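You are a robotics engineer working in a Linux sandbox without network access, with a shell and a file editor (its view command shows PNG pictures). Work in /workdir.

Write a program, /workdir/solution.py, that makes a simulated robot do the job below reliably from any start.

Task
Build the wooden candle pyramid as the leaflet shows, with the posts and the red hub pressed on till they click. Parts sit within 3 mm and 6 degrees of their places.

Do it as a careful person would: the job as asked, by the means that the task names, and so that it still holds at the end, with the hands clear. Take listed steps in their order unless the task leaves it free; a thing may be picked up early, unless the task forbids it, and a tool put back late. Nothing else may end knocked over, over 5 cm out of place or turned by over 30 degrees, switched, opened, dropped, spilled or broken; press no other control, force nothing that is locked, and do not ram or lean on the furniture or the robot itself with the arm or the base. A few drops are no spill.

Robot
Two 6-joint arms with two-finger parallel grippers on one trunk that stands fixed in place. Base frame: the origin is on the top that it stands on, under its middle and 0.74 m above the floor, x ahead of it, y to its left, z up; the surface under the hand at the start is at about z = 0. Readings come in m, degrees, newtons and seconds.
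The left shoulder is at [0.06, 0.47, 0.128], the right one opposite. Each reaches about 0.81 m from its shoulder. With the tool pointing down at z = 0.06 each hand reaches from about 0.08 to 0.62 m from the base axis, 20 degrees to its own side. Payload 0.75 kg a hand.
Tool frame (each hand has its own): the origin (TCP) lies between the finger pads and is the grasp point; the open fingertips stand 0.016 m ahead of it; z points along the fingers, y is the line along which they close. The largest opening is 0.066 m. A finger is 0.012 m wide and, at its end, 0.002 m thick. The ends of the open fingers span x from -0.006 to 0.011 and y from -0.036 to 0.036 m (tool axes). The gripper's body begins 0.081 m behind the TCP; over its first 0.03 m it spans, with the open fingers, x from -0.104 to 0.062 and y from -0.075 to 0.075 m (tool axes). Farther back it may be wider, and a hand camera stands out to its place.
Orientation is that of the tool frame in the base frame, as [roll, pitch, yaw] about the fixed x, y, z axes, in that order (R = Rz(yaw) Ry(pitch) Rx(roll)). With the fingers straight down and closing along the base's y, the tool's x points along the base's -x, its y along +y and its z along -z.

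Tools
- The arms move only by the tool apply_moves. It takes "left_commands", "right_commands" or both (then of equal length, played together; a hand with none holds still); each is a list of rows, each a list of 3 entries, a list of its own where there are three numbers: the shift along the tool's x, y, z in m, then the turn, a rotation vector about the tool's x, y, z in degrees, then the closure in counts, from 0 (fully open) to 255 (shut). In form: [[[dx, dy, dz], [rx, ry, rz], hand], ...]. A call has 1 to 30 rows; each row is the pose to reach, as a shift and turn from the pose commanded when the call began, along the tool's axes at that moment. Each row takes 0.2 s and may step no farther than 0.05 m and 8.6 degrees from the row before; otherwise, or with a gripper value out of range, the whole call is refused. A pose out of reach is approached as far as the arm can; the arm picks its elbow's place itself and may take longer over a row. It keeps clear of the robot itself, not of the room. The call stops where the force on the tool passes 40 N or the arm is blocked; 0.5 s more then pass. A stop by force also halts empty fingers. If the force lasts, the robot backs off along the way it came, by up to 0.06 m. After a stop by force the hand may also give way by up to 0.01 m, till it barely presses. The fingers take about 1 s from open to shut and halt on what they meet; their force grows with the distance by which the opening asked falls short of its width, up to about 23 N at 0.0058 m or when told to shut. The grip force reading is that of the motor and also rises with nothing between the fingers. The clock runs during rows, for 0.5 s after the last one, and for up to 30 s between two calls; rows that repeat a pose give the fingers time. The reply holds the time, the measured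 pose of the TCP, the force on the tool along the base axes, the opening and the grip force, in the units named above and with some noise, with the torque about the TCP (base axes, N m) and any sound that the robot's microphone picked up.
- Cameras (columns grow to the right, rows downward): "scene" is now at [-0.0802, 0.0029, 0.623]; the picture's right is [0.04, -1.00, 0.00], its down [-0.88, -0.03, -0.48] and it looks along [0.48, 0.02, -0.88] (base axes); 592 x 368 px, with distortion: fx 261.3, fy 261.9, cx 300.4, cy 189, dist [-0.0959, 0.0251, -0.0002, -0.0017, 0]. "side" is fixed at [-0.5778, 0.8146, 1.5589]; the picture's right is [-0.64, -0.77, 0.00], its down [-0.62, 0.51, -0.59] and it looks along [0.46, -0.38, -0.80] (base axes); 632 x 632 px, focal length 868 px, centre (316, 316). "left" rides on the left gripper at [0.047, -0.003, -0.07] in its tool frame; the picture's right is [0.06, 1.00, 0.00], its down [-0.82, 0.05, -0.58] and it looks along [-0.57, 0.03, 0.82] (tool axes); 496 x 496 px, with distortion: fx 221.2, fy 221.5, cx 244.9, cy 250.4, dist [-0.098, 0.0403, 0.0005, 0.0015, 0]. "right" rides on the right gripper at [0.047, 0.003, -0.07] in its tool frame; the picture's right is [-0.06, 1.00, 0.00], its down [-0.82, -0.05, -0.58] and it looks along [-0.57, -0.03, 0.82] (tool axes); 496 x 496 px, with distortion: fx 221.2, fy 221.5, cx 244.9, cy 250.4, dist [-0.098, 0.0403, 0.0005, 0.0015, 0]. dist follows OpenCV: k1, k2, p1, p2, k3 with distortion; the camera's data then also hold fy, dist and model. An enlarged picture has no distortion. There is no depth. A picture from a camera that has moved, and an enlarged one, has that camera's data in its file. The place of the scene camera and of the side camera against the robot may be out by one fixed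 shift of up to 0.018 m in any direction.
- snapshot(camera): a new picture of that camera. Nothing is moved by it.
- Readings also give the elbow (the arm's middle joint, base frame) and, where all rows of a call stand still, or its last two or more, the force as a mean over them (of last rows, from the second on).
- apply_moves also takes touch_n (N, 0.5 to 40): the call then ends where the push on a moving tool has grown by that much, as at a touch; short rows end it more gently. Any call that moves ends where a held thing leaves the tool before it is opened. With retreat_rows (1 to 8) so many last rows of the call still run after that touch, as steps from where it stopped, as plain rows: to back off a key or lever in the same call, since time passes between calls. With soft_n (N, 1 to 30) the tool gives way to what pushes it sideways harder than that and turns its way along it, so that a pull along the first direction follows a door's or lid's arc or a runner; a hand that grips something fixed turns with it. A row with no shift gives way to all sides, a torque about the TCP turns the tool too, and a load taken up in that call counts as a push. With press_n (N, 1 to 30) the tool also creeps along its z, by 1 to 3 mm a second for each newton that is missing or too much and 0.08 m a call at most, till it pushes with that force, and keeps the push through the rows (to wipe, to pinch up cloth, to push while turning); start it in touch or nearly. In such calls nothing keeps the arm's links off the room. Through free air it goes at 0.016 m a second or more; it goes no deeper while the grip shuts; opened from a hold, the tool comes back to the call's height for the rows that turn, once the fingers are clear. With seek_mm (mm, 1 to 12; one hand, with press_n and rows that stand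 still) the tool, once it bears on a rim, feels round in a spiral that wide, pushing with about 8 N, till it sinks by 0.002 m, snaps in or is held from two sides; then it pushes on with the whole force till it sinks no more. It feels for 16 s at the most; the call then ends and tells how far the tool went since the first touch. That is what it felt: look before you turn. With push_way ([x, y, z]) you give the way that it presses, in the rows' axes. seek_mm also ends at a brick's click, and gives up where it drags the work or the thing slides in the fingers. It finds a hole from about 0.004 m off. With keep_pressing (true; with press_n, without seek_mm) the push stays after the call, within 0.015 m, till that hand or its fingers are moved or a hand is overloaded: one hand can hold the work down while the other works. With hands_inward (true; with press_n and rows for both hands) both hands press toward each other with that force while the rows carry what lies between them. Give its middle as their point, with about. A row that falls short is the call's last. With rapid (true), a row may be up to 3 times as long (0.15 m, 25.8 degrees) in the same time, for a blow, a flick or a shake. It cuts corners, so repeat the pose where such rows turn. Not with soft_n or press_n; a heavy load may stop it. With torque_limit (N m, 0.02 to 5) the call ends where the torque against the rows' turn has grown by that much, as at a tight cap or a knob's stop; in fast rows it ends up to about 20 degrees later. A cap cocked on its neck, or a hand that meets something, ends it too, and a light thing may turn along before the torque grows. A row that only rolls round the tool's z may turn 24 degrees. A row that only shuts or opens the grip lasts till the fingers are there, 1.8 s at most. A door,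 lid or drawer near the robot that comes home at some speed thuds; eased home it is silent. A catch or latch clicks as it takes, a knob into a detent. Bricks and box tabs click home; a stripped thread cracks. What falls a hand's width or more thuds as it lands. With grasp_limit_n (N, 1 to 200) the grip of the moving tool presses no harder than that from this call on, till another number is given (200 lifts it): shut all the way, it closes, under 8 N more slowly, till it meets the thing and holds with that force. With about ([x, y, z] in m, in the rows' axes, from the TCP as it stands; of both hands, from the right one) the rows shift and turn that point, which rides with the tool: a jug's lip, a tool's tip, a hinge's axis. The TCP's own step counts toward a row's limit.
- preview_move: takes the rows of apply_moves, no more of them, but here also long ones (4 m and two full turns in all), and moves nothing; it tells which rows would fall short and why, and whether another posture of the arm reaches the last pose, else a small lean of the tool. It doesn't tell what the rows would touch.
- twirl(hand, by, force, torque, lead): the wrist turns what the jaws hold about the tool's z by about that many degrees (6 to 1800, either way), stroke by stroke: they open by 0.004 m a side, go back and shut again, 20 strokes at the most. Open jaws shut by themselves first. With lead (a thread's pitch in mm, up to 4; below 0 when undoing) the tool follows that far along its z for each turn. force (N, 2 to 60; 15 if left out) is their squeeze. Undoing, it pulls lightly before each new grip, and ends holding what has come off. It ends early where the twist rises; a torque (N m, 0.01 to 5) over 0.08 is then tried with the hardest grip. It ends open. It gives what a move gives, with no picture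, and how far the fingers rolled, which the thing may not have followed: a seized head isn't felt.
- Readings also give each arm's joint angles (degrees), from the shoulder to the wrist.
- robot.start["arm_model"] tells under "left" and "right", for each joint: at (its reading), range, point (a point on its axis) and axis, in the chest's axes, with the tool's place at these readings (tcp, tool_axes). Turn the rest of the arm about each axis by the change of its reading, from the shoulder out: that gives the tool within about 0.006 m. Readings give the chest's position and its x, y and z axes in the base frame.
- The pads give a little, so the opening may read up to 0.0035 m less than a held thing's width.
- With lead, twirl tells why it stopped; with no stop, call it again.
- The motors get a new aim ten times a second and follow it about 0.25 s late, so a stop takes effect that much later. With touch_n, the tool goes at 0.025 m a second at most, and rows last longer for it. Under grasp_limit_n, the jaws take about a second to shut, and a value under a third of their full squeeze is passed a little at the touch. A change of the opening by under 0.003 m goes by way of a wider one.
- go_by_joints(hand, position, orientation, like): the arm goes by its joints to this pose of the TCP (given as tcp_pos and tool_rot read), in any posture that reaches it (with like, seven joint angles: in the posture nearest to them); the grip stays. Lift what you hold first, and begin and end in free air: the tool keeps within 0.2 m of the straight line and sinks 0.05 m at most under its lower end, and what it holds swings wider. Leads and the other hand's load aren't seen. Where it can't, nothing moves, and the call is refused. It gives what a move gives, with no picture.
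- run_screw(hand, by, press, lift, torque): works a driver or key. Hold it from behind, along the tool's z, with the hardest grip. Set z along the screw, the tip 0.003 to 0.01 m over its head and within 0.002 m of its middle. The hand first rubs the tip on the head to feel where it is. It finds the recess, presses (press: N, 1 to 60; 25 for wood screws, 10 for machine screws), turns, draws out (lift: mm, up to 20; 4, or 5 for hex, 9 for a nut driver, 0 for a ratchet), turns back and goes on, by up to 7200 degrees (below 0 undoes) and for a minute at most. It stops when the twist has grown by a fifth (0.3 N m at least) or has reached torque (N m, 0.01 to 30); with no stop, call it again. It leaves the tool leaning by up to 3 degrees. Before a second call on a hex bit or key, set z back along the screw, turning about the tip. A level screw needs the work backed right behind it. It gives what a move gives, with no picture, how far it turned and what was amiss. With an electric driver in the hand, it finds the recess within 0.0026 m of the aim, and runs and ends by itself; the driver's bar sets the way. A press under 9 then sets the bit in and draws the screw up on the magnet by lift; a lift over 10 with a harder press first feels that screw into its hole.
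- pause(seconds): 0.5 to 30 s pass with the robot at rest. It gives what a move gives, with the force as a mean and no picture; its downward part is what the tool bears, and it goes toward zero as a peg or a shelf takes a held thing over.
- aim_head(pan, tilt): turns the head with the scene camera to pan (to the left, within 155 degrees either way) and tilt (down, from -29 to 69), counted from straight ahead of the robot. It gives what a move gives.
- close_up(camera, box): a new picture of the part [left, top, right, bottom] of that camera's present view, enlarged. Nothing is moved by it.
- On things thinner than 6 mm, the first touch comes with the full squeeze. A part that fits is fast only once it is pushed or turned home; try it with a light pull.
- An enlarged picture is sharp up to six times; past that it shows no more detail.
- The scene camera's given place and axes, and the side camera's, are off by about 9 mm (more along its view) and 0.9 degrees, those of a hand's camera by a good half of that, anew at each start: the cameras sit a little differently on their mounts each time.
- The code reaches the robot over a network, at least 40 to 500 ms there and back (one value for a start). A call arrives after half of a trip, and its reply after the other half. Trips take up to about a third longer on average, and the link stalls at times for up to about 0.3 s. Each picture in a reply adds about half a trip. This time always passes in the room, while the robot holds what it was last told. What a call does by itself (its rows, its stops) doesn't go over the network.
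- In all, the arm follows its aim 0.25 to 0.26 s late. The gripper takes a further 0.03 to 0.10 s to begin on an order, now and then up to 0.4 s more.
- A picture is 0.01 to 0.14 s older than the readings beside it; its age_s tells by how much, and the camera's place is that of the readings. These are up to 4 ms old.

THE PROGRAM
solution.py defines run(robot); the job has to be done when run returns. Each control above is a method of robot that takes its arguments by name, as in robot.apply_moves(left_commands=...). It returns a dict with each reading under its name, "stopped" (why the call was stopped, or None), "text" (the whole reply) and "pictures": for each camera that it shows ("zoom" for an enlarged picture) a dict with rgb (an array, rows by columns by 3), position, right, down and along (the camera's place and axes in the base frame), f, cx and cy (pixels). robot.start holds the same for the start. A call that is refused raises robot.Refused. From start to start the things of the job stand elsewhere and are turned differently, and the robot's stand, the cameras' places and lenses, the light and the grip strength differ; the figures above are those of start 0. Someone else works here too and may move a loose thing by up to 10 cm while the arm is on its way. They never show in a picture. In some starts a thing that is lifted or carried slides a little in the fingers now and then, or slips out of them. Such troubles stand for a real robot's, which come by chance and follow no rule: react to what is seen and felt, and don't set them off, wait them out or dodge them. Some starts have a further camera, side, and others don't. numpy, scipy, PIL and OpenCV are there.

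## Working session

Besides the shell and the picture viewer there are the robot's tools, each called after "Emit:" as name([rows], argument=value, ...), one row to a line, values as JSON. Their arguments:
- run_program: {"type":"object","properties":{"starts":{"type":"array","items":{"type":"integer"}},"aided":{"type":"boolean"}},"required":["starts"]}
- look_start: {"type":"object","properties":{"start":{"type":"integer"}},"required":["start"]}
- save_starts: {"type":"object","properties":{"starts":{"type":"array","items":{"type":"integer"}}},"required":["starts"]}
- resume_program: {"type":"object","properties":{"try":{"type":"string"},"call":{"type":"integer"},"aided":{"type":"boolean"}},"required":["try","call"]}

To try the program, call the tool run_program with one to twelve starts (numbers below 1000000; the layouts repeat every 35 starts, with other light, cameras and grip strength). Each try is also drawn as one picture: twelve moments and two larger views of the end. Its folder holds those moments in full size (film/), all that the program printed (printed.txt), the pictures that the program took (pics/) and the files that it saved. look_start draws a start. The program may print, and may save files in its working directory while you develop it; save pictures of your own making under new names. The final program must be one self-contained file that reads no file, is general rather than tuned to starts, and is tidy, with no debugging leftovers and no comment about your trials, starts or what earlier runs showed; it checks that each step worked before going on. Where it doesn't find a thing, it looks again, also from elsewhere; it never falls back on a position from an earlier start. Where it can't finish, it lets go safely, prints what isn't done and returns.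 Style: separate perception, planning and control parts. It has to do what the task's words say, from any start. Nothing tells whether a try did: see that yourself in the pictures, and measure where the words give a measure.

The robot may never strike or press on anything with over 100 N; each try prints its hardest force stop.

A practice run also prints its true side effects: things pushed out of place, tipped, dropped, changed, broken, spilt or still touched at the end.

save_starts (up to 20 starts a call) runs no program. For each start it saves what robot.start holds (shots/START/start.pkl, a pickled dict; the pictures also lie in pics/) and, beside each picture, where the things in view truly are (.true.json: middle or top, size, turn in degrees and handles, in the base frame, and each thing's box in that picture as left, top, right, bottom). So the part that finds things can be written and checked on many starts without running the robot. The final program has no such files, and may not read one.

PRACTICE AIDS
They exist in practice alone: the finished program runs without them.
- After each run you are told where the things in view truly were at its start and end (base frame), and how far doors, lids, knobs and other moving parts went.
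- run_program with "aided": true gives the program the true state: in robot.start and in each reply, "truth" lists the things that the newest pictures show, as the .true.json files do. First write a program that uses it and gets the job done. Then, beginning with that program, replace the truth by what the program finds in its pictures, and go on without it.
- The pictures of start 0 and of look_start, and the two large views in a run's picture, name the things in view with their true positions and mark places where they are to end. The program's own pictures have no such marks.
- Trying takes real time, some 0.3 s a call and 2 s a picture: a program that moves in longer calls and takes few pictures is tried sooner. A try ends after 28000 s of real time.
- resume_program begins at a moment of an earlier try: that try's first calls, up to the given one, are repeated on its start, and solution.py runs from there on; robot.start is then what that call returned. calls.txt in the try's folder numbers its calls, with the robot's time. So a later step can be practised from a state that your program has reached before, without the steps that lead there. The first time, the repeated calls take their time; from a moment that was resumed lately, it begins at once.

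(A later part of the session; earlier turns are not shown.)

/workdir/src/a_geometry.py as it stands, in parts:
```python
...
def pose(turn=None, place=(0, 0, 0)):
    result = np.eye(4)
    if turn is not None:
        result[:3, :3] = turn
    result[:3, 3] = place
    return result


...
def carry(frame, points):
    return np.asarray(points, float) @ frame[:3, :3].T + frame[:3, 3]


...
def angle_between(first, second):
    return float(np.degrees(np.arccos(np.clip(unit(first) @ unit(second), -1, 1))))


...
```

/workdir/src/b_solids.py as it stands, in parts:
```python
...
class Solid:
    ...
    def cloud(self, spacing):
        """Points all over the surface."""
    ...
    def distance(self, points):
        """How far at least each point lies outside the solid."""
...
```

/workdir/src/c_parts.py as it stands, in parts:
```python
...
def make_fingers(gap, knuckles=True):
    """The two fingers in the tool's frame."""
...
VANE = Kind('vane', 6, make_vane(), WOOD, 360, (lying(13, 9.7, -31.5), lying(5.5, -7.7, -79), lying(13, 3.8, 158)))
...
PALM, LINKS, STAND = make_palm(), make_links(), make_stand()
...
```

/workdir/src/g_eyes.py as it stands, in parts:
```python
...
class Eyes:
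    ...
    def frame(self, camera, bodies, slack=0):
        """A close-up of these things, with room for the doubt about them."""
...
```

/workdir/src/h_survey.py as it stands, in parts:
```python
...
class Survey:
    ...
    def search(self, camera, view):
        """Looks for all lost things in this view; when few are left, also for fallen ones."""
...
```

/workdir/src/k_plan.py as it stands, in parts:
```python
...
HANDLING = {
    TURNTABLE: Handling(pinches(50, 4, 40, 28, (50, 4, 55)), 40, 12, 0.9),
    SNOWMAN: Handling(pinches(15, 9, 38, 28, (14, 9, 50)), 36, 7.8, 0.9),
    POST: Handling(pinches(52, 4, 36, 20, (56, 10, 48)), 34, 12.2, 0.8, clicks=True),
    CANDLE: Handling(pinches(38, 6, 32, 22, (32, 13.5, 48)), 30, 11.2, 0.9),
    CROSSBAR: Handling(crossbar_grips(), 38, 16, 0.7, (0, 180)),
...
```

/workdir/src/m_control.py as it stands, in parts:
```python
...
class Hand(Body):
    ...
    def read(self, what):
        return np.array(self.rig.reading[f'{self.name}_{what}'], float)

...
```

View /tmp/m.png

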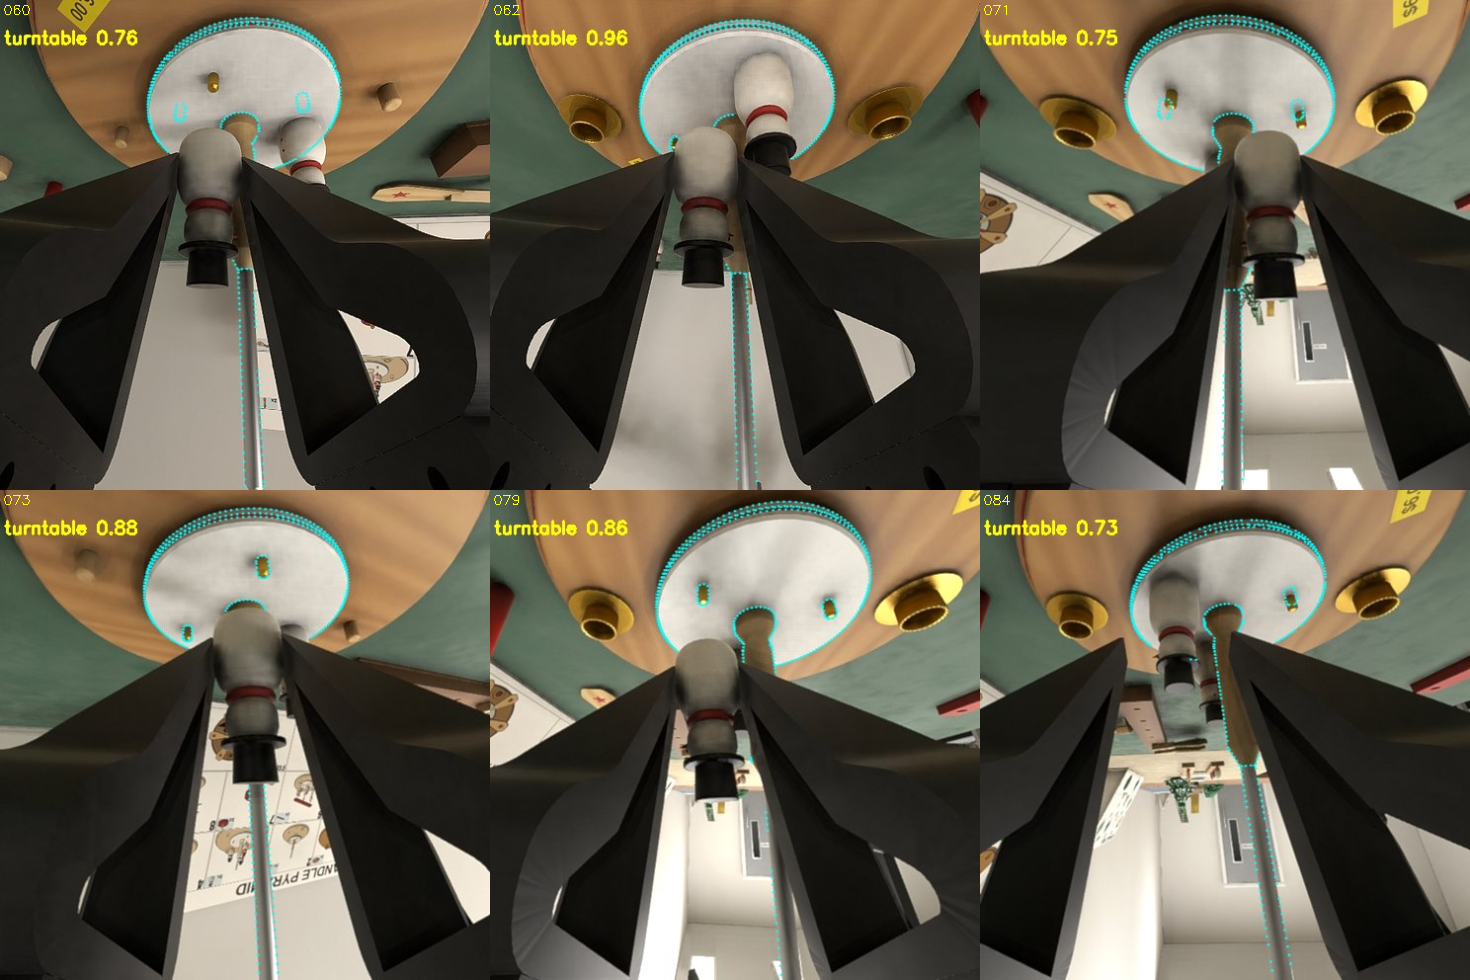

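```bash
cd /workdir; df -h . | tail -1; du -sh runs; nproc; grep -h TRUTH runs/023_start5/log.txt | head -5; python - <<'EOF'
import re,glob,collections
import numpy as np
np.set_printoptions(precision=1,suppress=True,linewidth=200)
R=collections.defaultdict(list)
for f in sorted(glob.glob('runs/023_*/log.txt')):
    kind=None; lined=None
    for l in open(f):
        m=re.search(r'FIT (\w+) (\w+)',l)
        if m: kind,hand=m.groups()
        m=re.search(r'lined up in (\d+) \[(.*?)\]',l)
        if m: lined=np.array(m.group(2).split(),float); n=int(m.group(1)); continue
        m=re.search(r'stroke (-[\d.]+) \[(.*?)\] F \[(.*?)\].* q \[(.*?)\]',l)
        if m and lined is not None:
            v=np.array(m.group(2).split(),float); R[kind].append((f[9:16],hand[0],n,lined,v,np.array(m.group(4).split(),float))); lined=None
for k,L in R.items():
    print(k)
    for s,h,n,a,b,q in L: print('  ',s,h,n,a[:2],'->',b[:3],'tilt',b[3:5],q[1:5])
EOF
```

```text
/dev/vda        252G  3.7G   78G   5% /
1.5G	runs
2
[96|159]   TRUTH [340.  23.  95.] 105.0 0 believed [337.6  24.9  18.8] yaw -15 tilt 0.1
[120|201]   TRUTH [316.  47.  52.] 27.0 0 believed [314.1  48.4  26.3] yaw 15 tilt 0.1
[149|271]   TRUTH [500. -16.  25.] -112.0 0 believed [499.  -14.2   0.2] yaw 90 tilt 0.4
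[175|324]   TRUTH [373.  33.  52.] 157.0 0 believed [370.7  34.7  26.7] yaw 1 tilt 1.1
[206|397]   TRUTH [500.  75.  25.] 69.0 0 believed [498.4  75.8   0.3] yaw 165 tilt 0.5
turntable
   start0/ r 3 [-0.3 -0.4] -> [ 0.6 -0.2  5.8] tilt [-0.2 -0. ] [32. 72.  2. 57.]
   start12 r 2 [ 0.4 -0.3] -> [ 3.8  0.6 11.6] tilt [ 0.1 -0.9] [19. 93.  5. 47.]
   start12 r 3 [-0.2 -0.4] -> [ 3.7 -0.4 12.2] tilt [-0.1 -0.9] [18. 94.  5. 46.]
   start12 r 3 [ 0.2 -0.1] -> [1.  0.2 6.4] tilt [-0.1 -0.1] [18. 95.  6. 44.]
   start5/ r 1 [-0.4 -0.3] -> [-0.9 -0.3  6. ] tilt [-0.2  0.8] [33. 71. -0. 57.]
   start8/ r 5 [-0.1 -0.8] -> [-0.7  1.   4.4] tilt [0.1 0.2] [27. 86.  2. 37.]
snowman
   start0/ r 1 [-0.5  0.2] -> [0.2 0.1 1.8] tilt [ 0.3 -0.3] [25. 95. 31. 36.]
   start0/ r 1 [0.9 0.2] -> [1.4 0.3 2.5] tilt [-0.   0.1] [ 51.  47. -27.  82.]
   start0/ r 2 [ 0.  -0.7] -> [-0.8 -0.6  2.9] tilt [-0.3  0.1] [51. 52. 44. 77.]
   start12 r 1 [ 0.1 -0.8] -> [0.9 0.2 4.9] tilt [ 0.1 -0.2] [ 16. 108.  38.  38.]
   start12 r 1 [0.4 0.4] -> [0.2 0.8 1.9] tilt [ 0.1 -0.2] [ 34.  79. -30.  69.]
   start12 r 8 [-0.  -0.1] -> [-0.8 -0.2  1.7] tilt [-0.  -0.2] [39. 73. 43. 74.]
   start5/ l 1 [1.1 0.3] -> [0.4 0.1 4.8] tilt [ 0.1 -0.2] [ 21. 100.  32.  43.]
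   start5/ l 1 [-0.9  0.7] -> [0.5 1.2 1.7] tilt [0.1 0.1] [ 41.  67. -35.  75.]
   start5/ l 1 [ 0.  -0.1] -> [-0.1 -0.4  1.8] tilt [-0.4 -0.1] [52. 50. 36. 89.]
   start8/ l 7 [ 0.7 -0.2] -> [ 2.  -0.4  1.7] tilt [-0.2 -0.2] [ 23.  99. -32.  40.]
   start8/ r 1 [ 0.9 -0.3] -> [1.9 1.6 5.2] tilt [-0.  -0.6] [ 29.  88. -31.  44.]
   start8/ r 1 [1.1 0.3] -> [-0.3 -0.1  1.5] tilt [-0.3  0.3] [31. 83. 27. 44.]
   start8/ l 2 [ 0.3 -0.2] -> [0.6 0.  3.5] tilt [-0.3 -0.2] [31. 89. 48. 56.]
post
   start0/ l 1 [0.4 0.6] -> [0.7 0.2 6.4] tilt [-0.2 -0.2] [23. 90.  1. 46.]
   start0/ r 1 [-0.5  0.3] -> [0.1 0.6 6.5] tilt [0.  0.1] [25. 87.  5. 48.]
   start12 r 6 [-0.8  0.7] -> [0.  0.6 6.8] tilt [0.4 0.1] [ 11. 105.   2.  51.]
   start5/ r 4 [ 0.1 -0.1] -> [ 2.3  0.  10.3] tilt [-0.  -0.6] [20. 94.  3. 45.]
   start5/ r 2 [-0.2  0.1] -> [-0.1 -0.3  6.8] tilt [-0.2  0.1] [21. 91.  3. 49.]
   start5/ l 1 [0.4 0.3] -> [0.5 1.  5.9] tilt [-0.2 -0. ] [ 14. 104.  -7.  43.]
   start8/ r 2 [0.4 0.5] -> [ 3.3  0.5 11.6] tilt [ 0.1 -0.6] [20. 93.  4. 45.]
   start8/ r 2 [0.2 0.1] -> [ 3.5  0.2 11.7] tilt [ 0.1 -0.5] [20. 93.  4. 45.]
   start8/ r 2 [-0.5  0.4] -> [ 1.9  0.7 10.6] tilt [-0.1 -0.8] [18. 98.  4. 39.]
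   start8/ r 4 [-0.8 -0.6] -> [ 1.8 -1.  11.6] tilt [ 0.  -0.9] [18. 98.  4. 39.]
   start8/ r 2 [ 0.  -0.2] -> [ 3.4  0.2 11.4] tilt [ 0.1 -0.8] [18. 98.  4. 39.]
   start8/ r 2 [-0.   0.2] -> [ 2.2  1.4 13.3] tilt [ 0.  -0.9] [ 16. 102.   6.  33.]
   start8/ r 4 [-0.2 -0.6] -> [ 1.4 -0.1 10.6] tilt [ 0.2 -0.6] [ 16. 103.   7.  32.]
   start8/ r 2 [-0.5 -0.4] -> [ 0.1 -0.2  6.3] tilt [ 0.1 -0.2] [ 21.  92. -12.  49.]
   start8/ r 8 [0.3 0.3] -> [0.4 0.7 7.1] tilt [0.1 0.2] [ 47.  54. -37.  61.]
candle
   start0/ r 1 [-1.  -0.7] -> [ 2.6 -0.1  9.1] tilt [ 0.2 -0.7] [20. 96.  7. 42.]
   start0/ r 1 [-0.2  0.3] -> [ 1.8 -0.   5.6] tilt [ 0.  -0.3] [20. 97.  7. 42.]
   start0/ l 2 [-1.   0.4] -> [-0.8 -0.7  5.6] tilt [0.2 0. ] [ 44.  54. -14.  64.]
   start5/ l 3 [0.9 0.4] -> [0.4 0.9 5. ] tilt [-0.1 -0.1] [19. 98.  0. 44.]
   start5/ l 1 [-0.8  0.5] -> [1.3 0.5 6.6] tilt [ 0.2 -0.2] [ 42.  59. -21.  71.]
   start8/ l 1 [-0.2 -0.6] -> [1.3 0.3 5.5] tilt [ 0. -0.] [20. 97.  5. 44.]
   start8/ r 2 [-0.3  0.1] -> [-0.   0.7  8.7] tilt [0. 0.] [50. 42. 18. 75.]
   start8/ r 2 [ 0.2 -0.1] -> [1.7 0.6 9.5] tilt [ 0.1 -0.6] [50. 44. 18. 74.]
   start8/ r 7 [0.2 0.7] -> [1.3 1.9 9.3] tilt [ 0.6 -0.5] [48. 48. 21. 70.]
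   start8/ r 5 [ 0.5 -0.6] -> [2.1 0.2 9.7] tilt [ 0.3 -0.1] [48. 47. 21. 71.]
   start8/ r 4 [-0.1 -0.3] -> [1.9 0.5 9.6] tilt [ 0.7 -0.2] [45. 54. 27. 65.]
   start8/ r 2 [0.3 0.2] -> [0.5 1.2 8.9] tilt [ 0.8 -0.1] [45. 55. 28. 64.]
   start8/ r 3 [-0.4 -0.7] -> [-1.2  0.8  5.3] tilt [-0.2  0. ] [44. 57. 28. 63.]
crossbar
   start5/ l 2 [0.6 0.1] -> [ 1.3 -1.  49.4] tilt [-0.1 -0.6] [35. 46. -8. 95.]
   start5/ l 1 [-0.6 -0.7] -> [ 0.6 -0.4 44.3] tilt [0. 0.] [35. 46. -7. 95.]
   start5/ l 2 [-0.6  0.1] -> [-0.4  0.5  9.8] tilt [-0.1  0. ] [34. 55. -8. 88.]
   start8/ r 1 [-0.6  0.4] -> [-0.7  0.3 46.5] tilt [ 0.  -0.1] [30. 55. 12. 77.]
   start8/ r 10 [-2.6  1.6] -> [-1.3 -0.1 13.6] tilt [-0.  -0.3] [30. 62. 13. 70.]
   start8/ r 3 [-0.6  0.1] -> [-0.1  0.5 11.1] tilt [ 0.1 -0.3] [30. 62. 13. 70.]
hub
   start5/ r 1 [-0.5  0.2] -> [-0.1 -0.4  6. ] tilt [-0.1 -0. ] [20. 72. -1. 56.]
   start8/ r 3 [ 0.3 -0.4] -> [-0.5 -0.   6. ] tilt [-0.2  0.2] [29. 55.  4. 75.]
vane
   start5/ l 2 [ 0.4 -0.1] -> [0.4 0.1 6.7] tilt [0.1 0.5] [14. 78. -5. 67.]
   start5/ l 5 [ 0.5 -0. ] -> [ 0.5 -0.6  7.4] tilt [-0.2 -0.1] [23. 64. -7. 83.]
   start5/ l 2 [-0.5  0.3] -> [0.3 0.5 7.8] tilt [0.1 0. ] [21. 66. -7. 81.]
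   start5/ l 7 [-0.3  0.1] -> [-0.3  0.3  8.3] tilt [0.2 0.1] [ 16.  75. -14.  71.]
   start5/ l 3 [-0.2  0.3] -> [0.4 0.7 7.2] tilt [0.  0.1] [ 17.  74. -17.  72.]
   start5/ l 6 [-0.4 -0.5] -> [ 1.7 -0.6 13.4] tilt [-0.3 -0.9] [ 15.  76. -16.  70.]
   start5/ l 1 [-0.4  0.4] -> [0.4 1.3 7.5] tilt [ 0.  -0.1] [ 16.  77. -15.  69.]
   start8/ l 1 [-0.3  0.5] -> [ 0.4  0.4 11.3] tilt [-0.1 -0.6] [22. 65. -1. 81.]
   start8/ l 1 [-0.2  0.1] -> [ 1.1  0.4 13.8] tilt [-0.  -1.1] [22. 65. -0. 81.]
   start8/ l 2 [0.2 0.2] -> [0.3 0.1 8.7] tilt [-0.  -0.1] [22. 65. -0. 81.]
   start8/ l 2 [ 0.3 -0.2] -> [0.4 0.3 7.7] tilt [-0.1  0.1] [24. 62.  7. 86.]
   start8/ l 4 [-0.2 -0.2] -> [-0.8 -0.3  8.5] tilt [ 0.1 -0.1] [23. 64.  6. 84.]
   start8/ r 4 [0.5 0.6] -> [ 1.3  0.1 13.7] tilt [-0.1 -0.8] [24. 62. 10. 73.]
   start8/ r 2 [0.1 0.1] -> [ 1.4  0.5 13.9] tilt [ 0.1 -0.9] [24. 63. 10. 73.]
   start8/ r 3 [0.2 0.1] -> [ 0.5  0.4 14. ] tilt [ 0.2 -0.6] [26. 59. 10. 77.]
   start8/ r 5 [ 0.3 -0.5] -> [ 1.1  0.1 14. ] tilt [ 0.1 -0.8] [26. 59. 10. 77.]
   start8/ r 4 [0.5 0.3] -> [ 2.  -0.1 14.1] tilt [ 0. -1.] [26. 59.  9. 76.]
   start8/ r 3 [0.7 0.4] -> [-0.2  1.1 14. ] tilt [ 0.1 -0.7] [26. 59. 10. 77.]
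   start8/ r 2 [ 0.5 -0.5] -> [-0.9  0.1  6.9] tilt [0.1 0.3] [26. 59. 10. 77.]
```

```bash
cd /workdir; grep -v TEXT runs/023_start5/log.txt | awk -F'[][|]' '$2>=52 && $2<=84' | cut -c1-170 | head -70; echo; grep -v TEXT runs/023_start0/log.txt | grep -A28 'PICK crossbar' | head -50 | cut -c1-200
```

```text
[53|86]   fit 27 scene turntable FAIL sup 0.20 n 259 sur 2.9 [-3.44 -9.52  9.92  8.34 -3.32  2.13]
[53|86]   FORGET turntable [ 356.8 -206.5   50. ] yaw 0 tilt 108.5
[54|86]   fit 28 scene turntable FAIL sup 0.17 n 260 sur 3.2 [-4.53  7.16 11.3  -8.66 -6.11 -2.2 ]
[54|86]   FORGET turntable [ 355.2 -200.6   50. ] yaw -46 tilt 108.5
[55|86]   fit 29 scene turntable FAIL sup 0.23 n 260 sur 2.1 [-3.27 -0.45  8.07  0.12 -6.54  0.07]
[55|86]   FORGET turntable [ 355.8 -209.9   50. ] yaw -20 tilt 108.5
[56|86]   fit 30 scene turntable FAIL sup 0.28 n 260 sur 1.8 [-1.79 -5.44  5.59 -0.38 -1.6  -0.19]
[56|86]   FORGET turntable [ 366.1 -203.5   50. ] yaw -26 tilt 108.5
[58|86]   fit 31 scene turntable FAIL sup 0.20 n 260 sur 3.1 [ -3.01 -11.1    8.98   8.55  -3.2    2.26]
[58|86]   FORGET turntable [ 358.  -204.7   50. ] yaw 0 tilt 108.5
[59|86]   fit 32 scene turntable FAIL sup 0.23 n 260 sur 2.4 [-3.29  5.68  9.75 -0.55 -3.38 -0.14]
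[59|86]   FORGET turntable [ 357.5 -207.1   50. ] yaw -33 tilt 108.5
[60|86]   fit 33 scene turntable FAIL sup 0.19 n 260 sur 3.2 [-2.81 11.01  8.56 -9.95 -3.48 -2.54]
[60|86]   FORGET turntable [ 355.7 -208.4   50. ] yaw -46 tilt 108.5
[61|86]   fit 34 scene turntable FAIL sup 0.18 n 260 sur 3.1 [-3.86 -9.35 10.49 11.28 -3.64  2.74]
[61|86]   FORGET turntable [ 354.2 -209.2   50. ] yaw 7 tilt 108.5
[66|86]   fit 35 scene turntable FAIL sup 0.18 n 260 sur 3.3 [-3.73 10.03  9.97 -9.39 -5.1  -2.44]
[66|86]   FORGET turntable [ 354.7 -204.7   50. ] yaw -46 tilt 108.5
[67|86]   fit 36 scene turntable FAIL sup 0.20 n 259 sur 2.3 [-1.44 -8.96  4.87  7.65 -1.82  1.96]
[67|86]   FORGET turntable [ 363.2 -207.6   50. ] yaw 0 tilt 108.5
[68|86]   fit 37 scene turntable FAIL sup 0.22 n 259 sur 2.5 [-4.22  0.19 10.47 -0.29 -6.44  0.07]
[68|86]   FORGET turntable [ 353.1 -209.8   50. ] yaw -20 tilt 108.5
[69|86]   fit 38 scene turntable FAIL sup 0.24 n 260 sur 2.9 [-4.53  5.39 12.42 -0.87 -4.58 -0.33]
[69|86]   FORGET turntable [ 354.3 -204.8   50. ] yaw -33 tilt 108.5
[71|86]   fit 39 scene turntable FAIL sup 0.09 n 260 sur 1.8 [ 1.41  5.17 -4.27 -1.69 -2.95 -0.41]
[71|86]   FORGET turntable [ 363.1 -206.3   50. ] yaw 144 tilt 108.5
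[72|86]   fit 40 scene turntable FAIL sup 0.10 n 260 sur 0.6 [-0.14  1.12  0.37  1.03 -2.54  0.24]
[72|86]   FORGET turntable [ 357.2 -211.3   50. ] yaw 157 tilt 108.5
[75|117]   fit 41 scene turntable ok sup 0.91 n 259 sur 0.4 [-1.89 -0.75  0.09 -0.03  0.02  0.52]
[75|117]   turned turntable by -35.5
[75|117]   FOUND turntable [ 407.9 -226.7    0. ] yaw -35 tilt 0.0
[76|128] ===== PICK turntable right cost 1.1 grip 1 spare False at [ 407.9 -226.7    0. ] yaw -35 tilt 0.0 
[77|129] travel right to [ 396. -237.   96.] [ 34.   3. 115.   3.  42.  -7.] room 25.0 13.4
[79|134]   fit 42 right turntable ok sup 0.87 n 256 sur 1.2 [-2.97 -4.37 -0.19 -0.01 -0.1  -0.22]
[81|136]   fit 43 right turntable ok sup 0.83 n 258 sur 0.5 [-0.06 -0.12 -0.21 -0.02 -0.    0.04]
[82|138]   grasp miss [-3.13  0.26 -4.17  0.1  -1.    0.08] F [-5.1 -5.  12.3] gap 40.0 q [ 34.   8. 116.   4.  34.  -9.]

[252|496] ===== PICK crossbar left cost 6.0 grip 2 spare False at [251.4 408.1  -0. ] yaw 15 tilt 0.0 
[252|496] travel left to [233. 403.  63.] [-38. -34. 156.  22.  48. -66.] room 19.8 25.0
[256|509]   fit 117 left crossbar ok sup 0.94 n 213 sur 2.0 [-0.02  1.35 -0.64  0.05 -0.01 -0.58]
[258|511]   fit 118 left crossbar ok sup 0.97 n 199 sur 0.8 [ 0.14  0.15 -0.23 -0.02 -0.01 -0.12]
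[259|514]   grasp miss [-0.59 -0.32 -1.67 -0.26  0.06  0.05] F [-0.5 -1.5  3.6] gap 40.4 q [-33. -23. 159.  28.  33. -70.]
[262|518]   fit 119 left crossbar ok sup 1.00 n 170 sur 0.7 [ 0.54 -0.35 -0.69 -0.24 -0.21  0.01]
[262|518]   in hand [-0.29 -0.04 -2.4  -0.49  0.27  0.14] F [ 0.5  0.4 -6.1] gap 21.7 q [-33. -31. 155.  22.  43. -62.]
[262|518] ----- FIT crossbar left [390.7 -13.4 120.9] yaw -68 tilt 0.2
[262|518] travel left to [389. -10. 221.] [-54.  36.  40.  -4.  85.  14.] room 25.0 25.0
[263|521] !!!!! SETBACK the left arm was stopped: stopped in row 10 (left hand): the held thing left the tool; the commanded pose is now the measured one
[264|522]   FORGET crossbar [311.  344.3  84.6] yaw 3 tilt 0.6
[266|524] travel left to [399. 422. 373.] [ -8.  -8.  72.   0. 100.   0.] room 25.0 25.0
[270|530]   fit 120 scene crossbar ok sup 0.65 n 196 sur 1.8 [ 5.12  0.59 -0.97  6.42  0.31  3.55]
[270|530]   FOUND crossbar [274.1 376.6  11.2] yaw -180 tilt 96.5
[271|536] !!!!! SETBACK no crossbar can be brought to its place
[272|536] !!!!! SETBACK no crossbar can be brought to its place
[273|536] !!!!! SETBACK no crossbar can be brought to its place
[274|536] !!!!! SETBACK no crossbar can be brought to its place
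[275|536] !!!!! SETBACK no crossbar can be brought to its place
[276|536] !!!!! SETBACK no crossbar can be brought to its place
[277|536] !!!!! SETBACK no crossbar can be brought to its place
[278|536] !!!!! SETBACK no crossbar can be brought to its place
[279|536] !!!!! SETBACK no crossbar can be brought to its place
[280|536] !!!!! SETBACK no crossbar can be brought to its place
[281|536] !!!!! SETBACK no crossbar can be brought to its place
[282|536] !!!!! SETBACK no crossbar can be brought to its place
[283|536] !!!!! SETBACK no crossbar can be brought to its place
[284|536] !!!!! SETBACK no crossbar can be brought to its place
[285|536] !!!!! SETBACK no crossbar can be brought to its place
```

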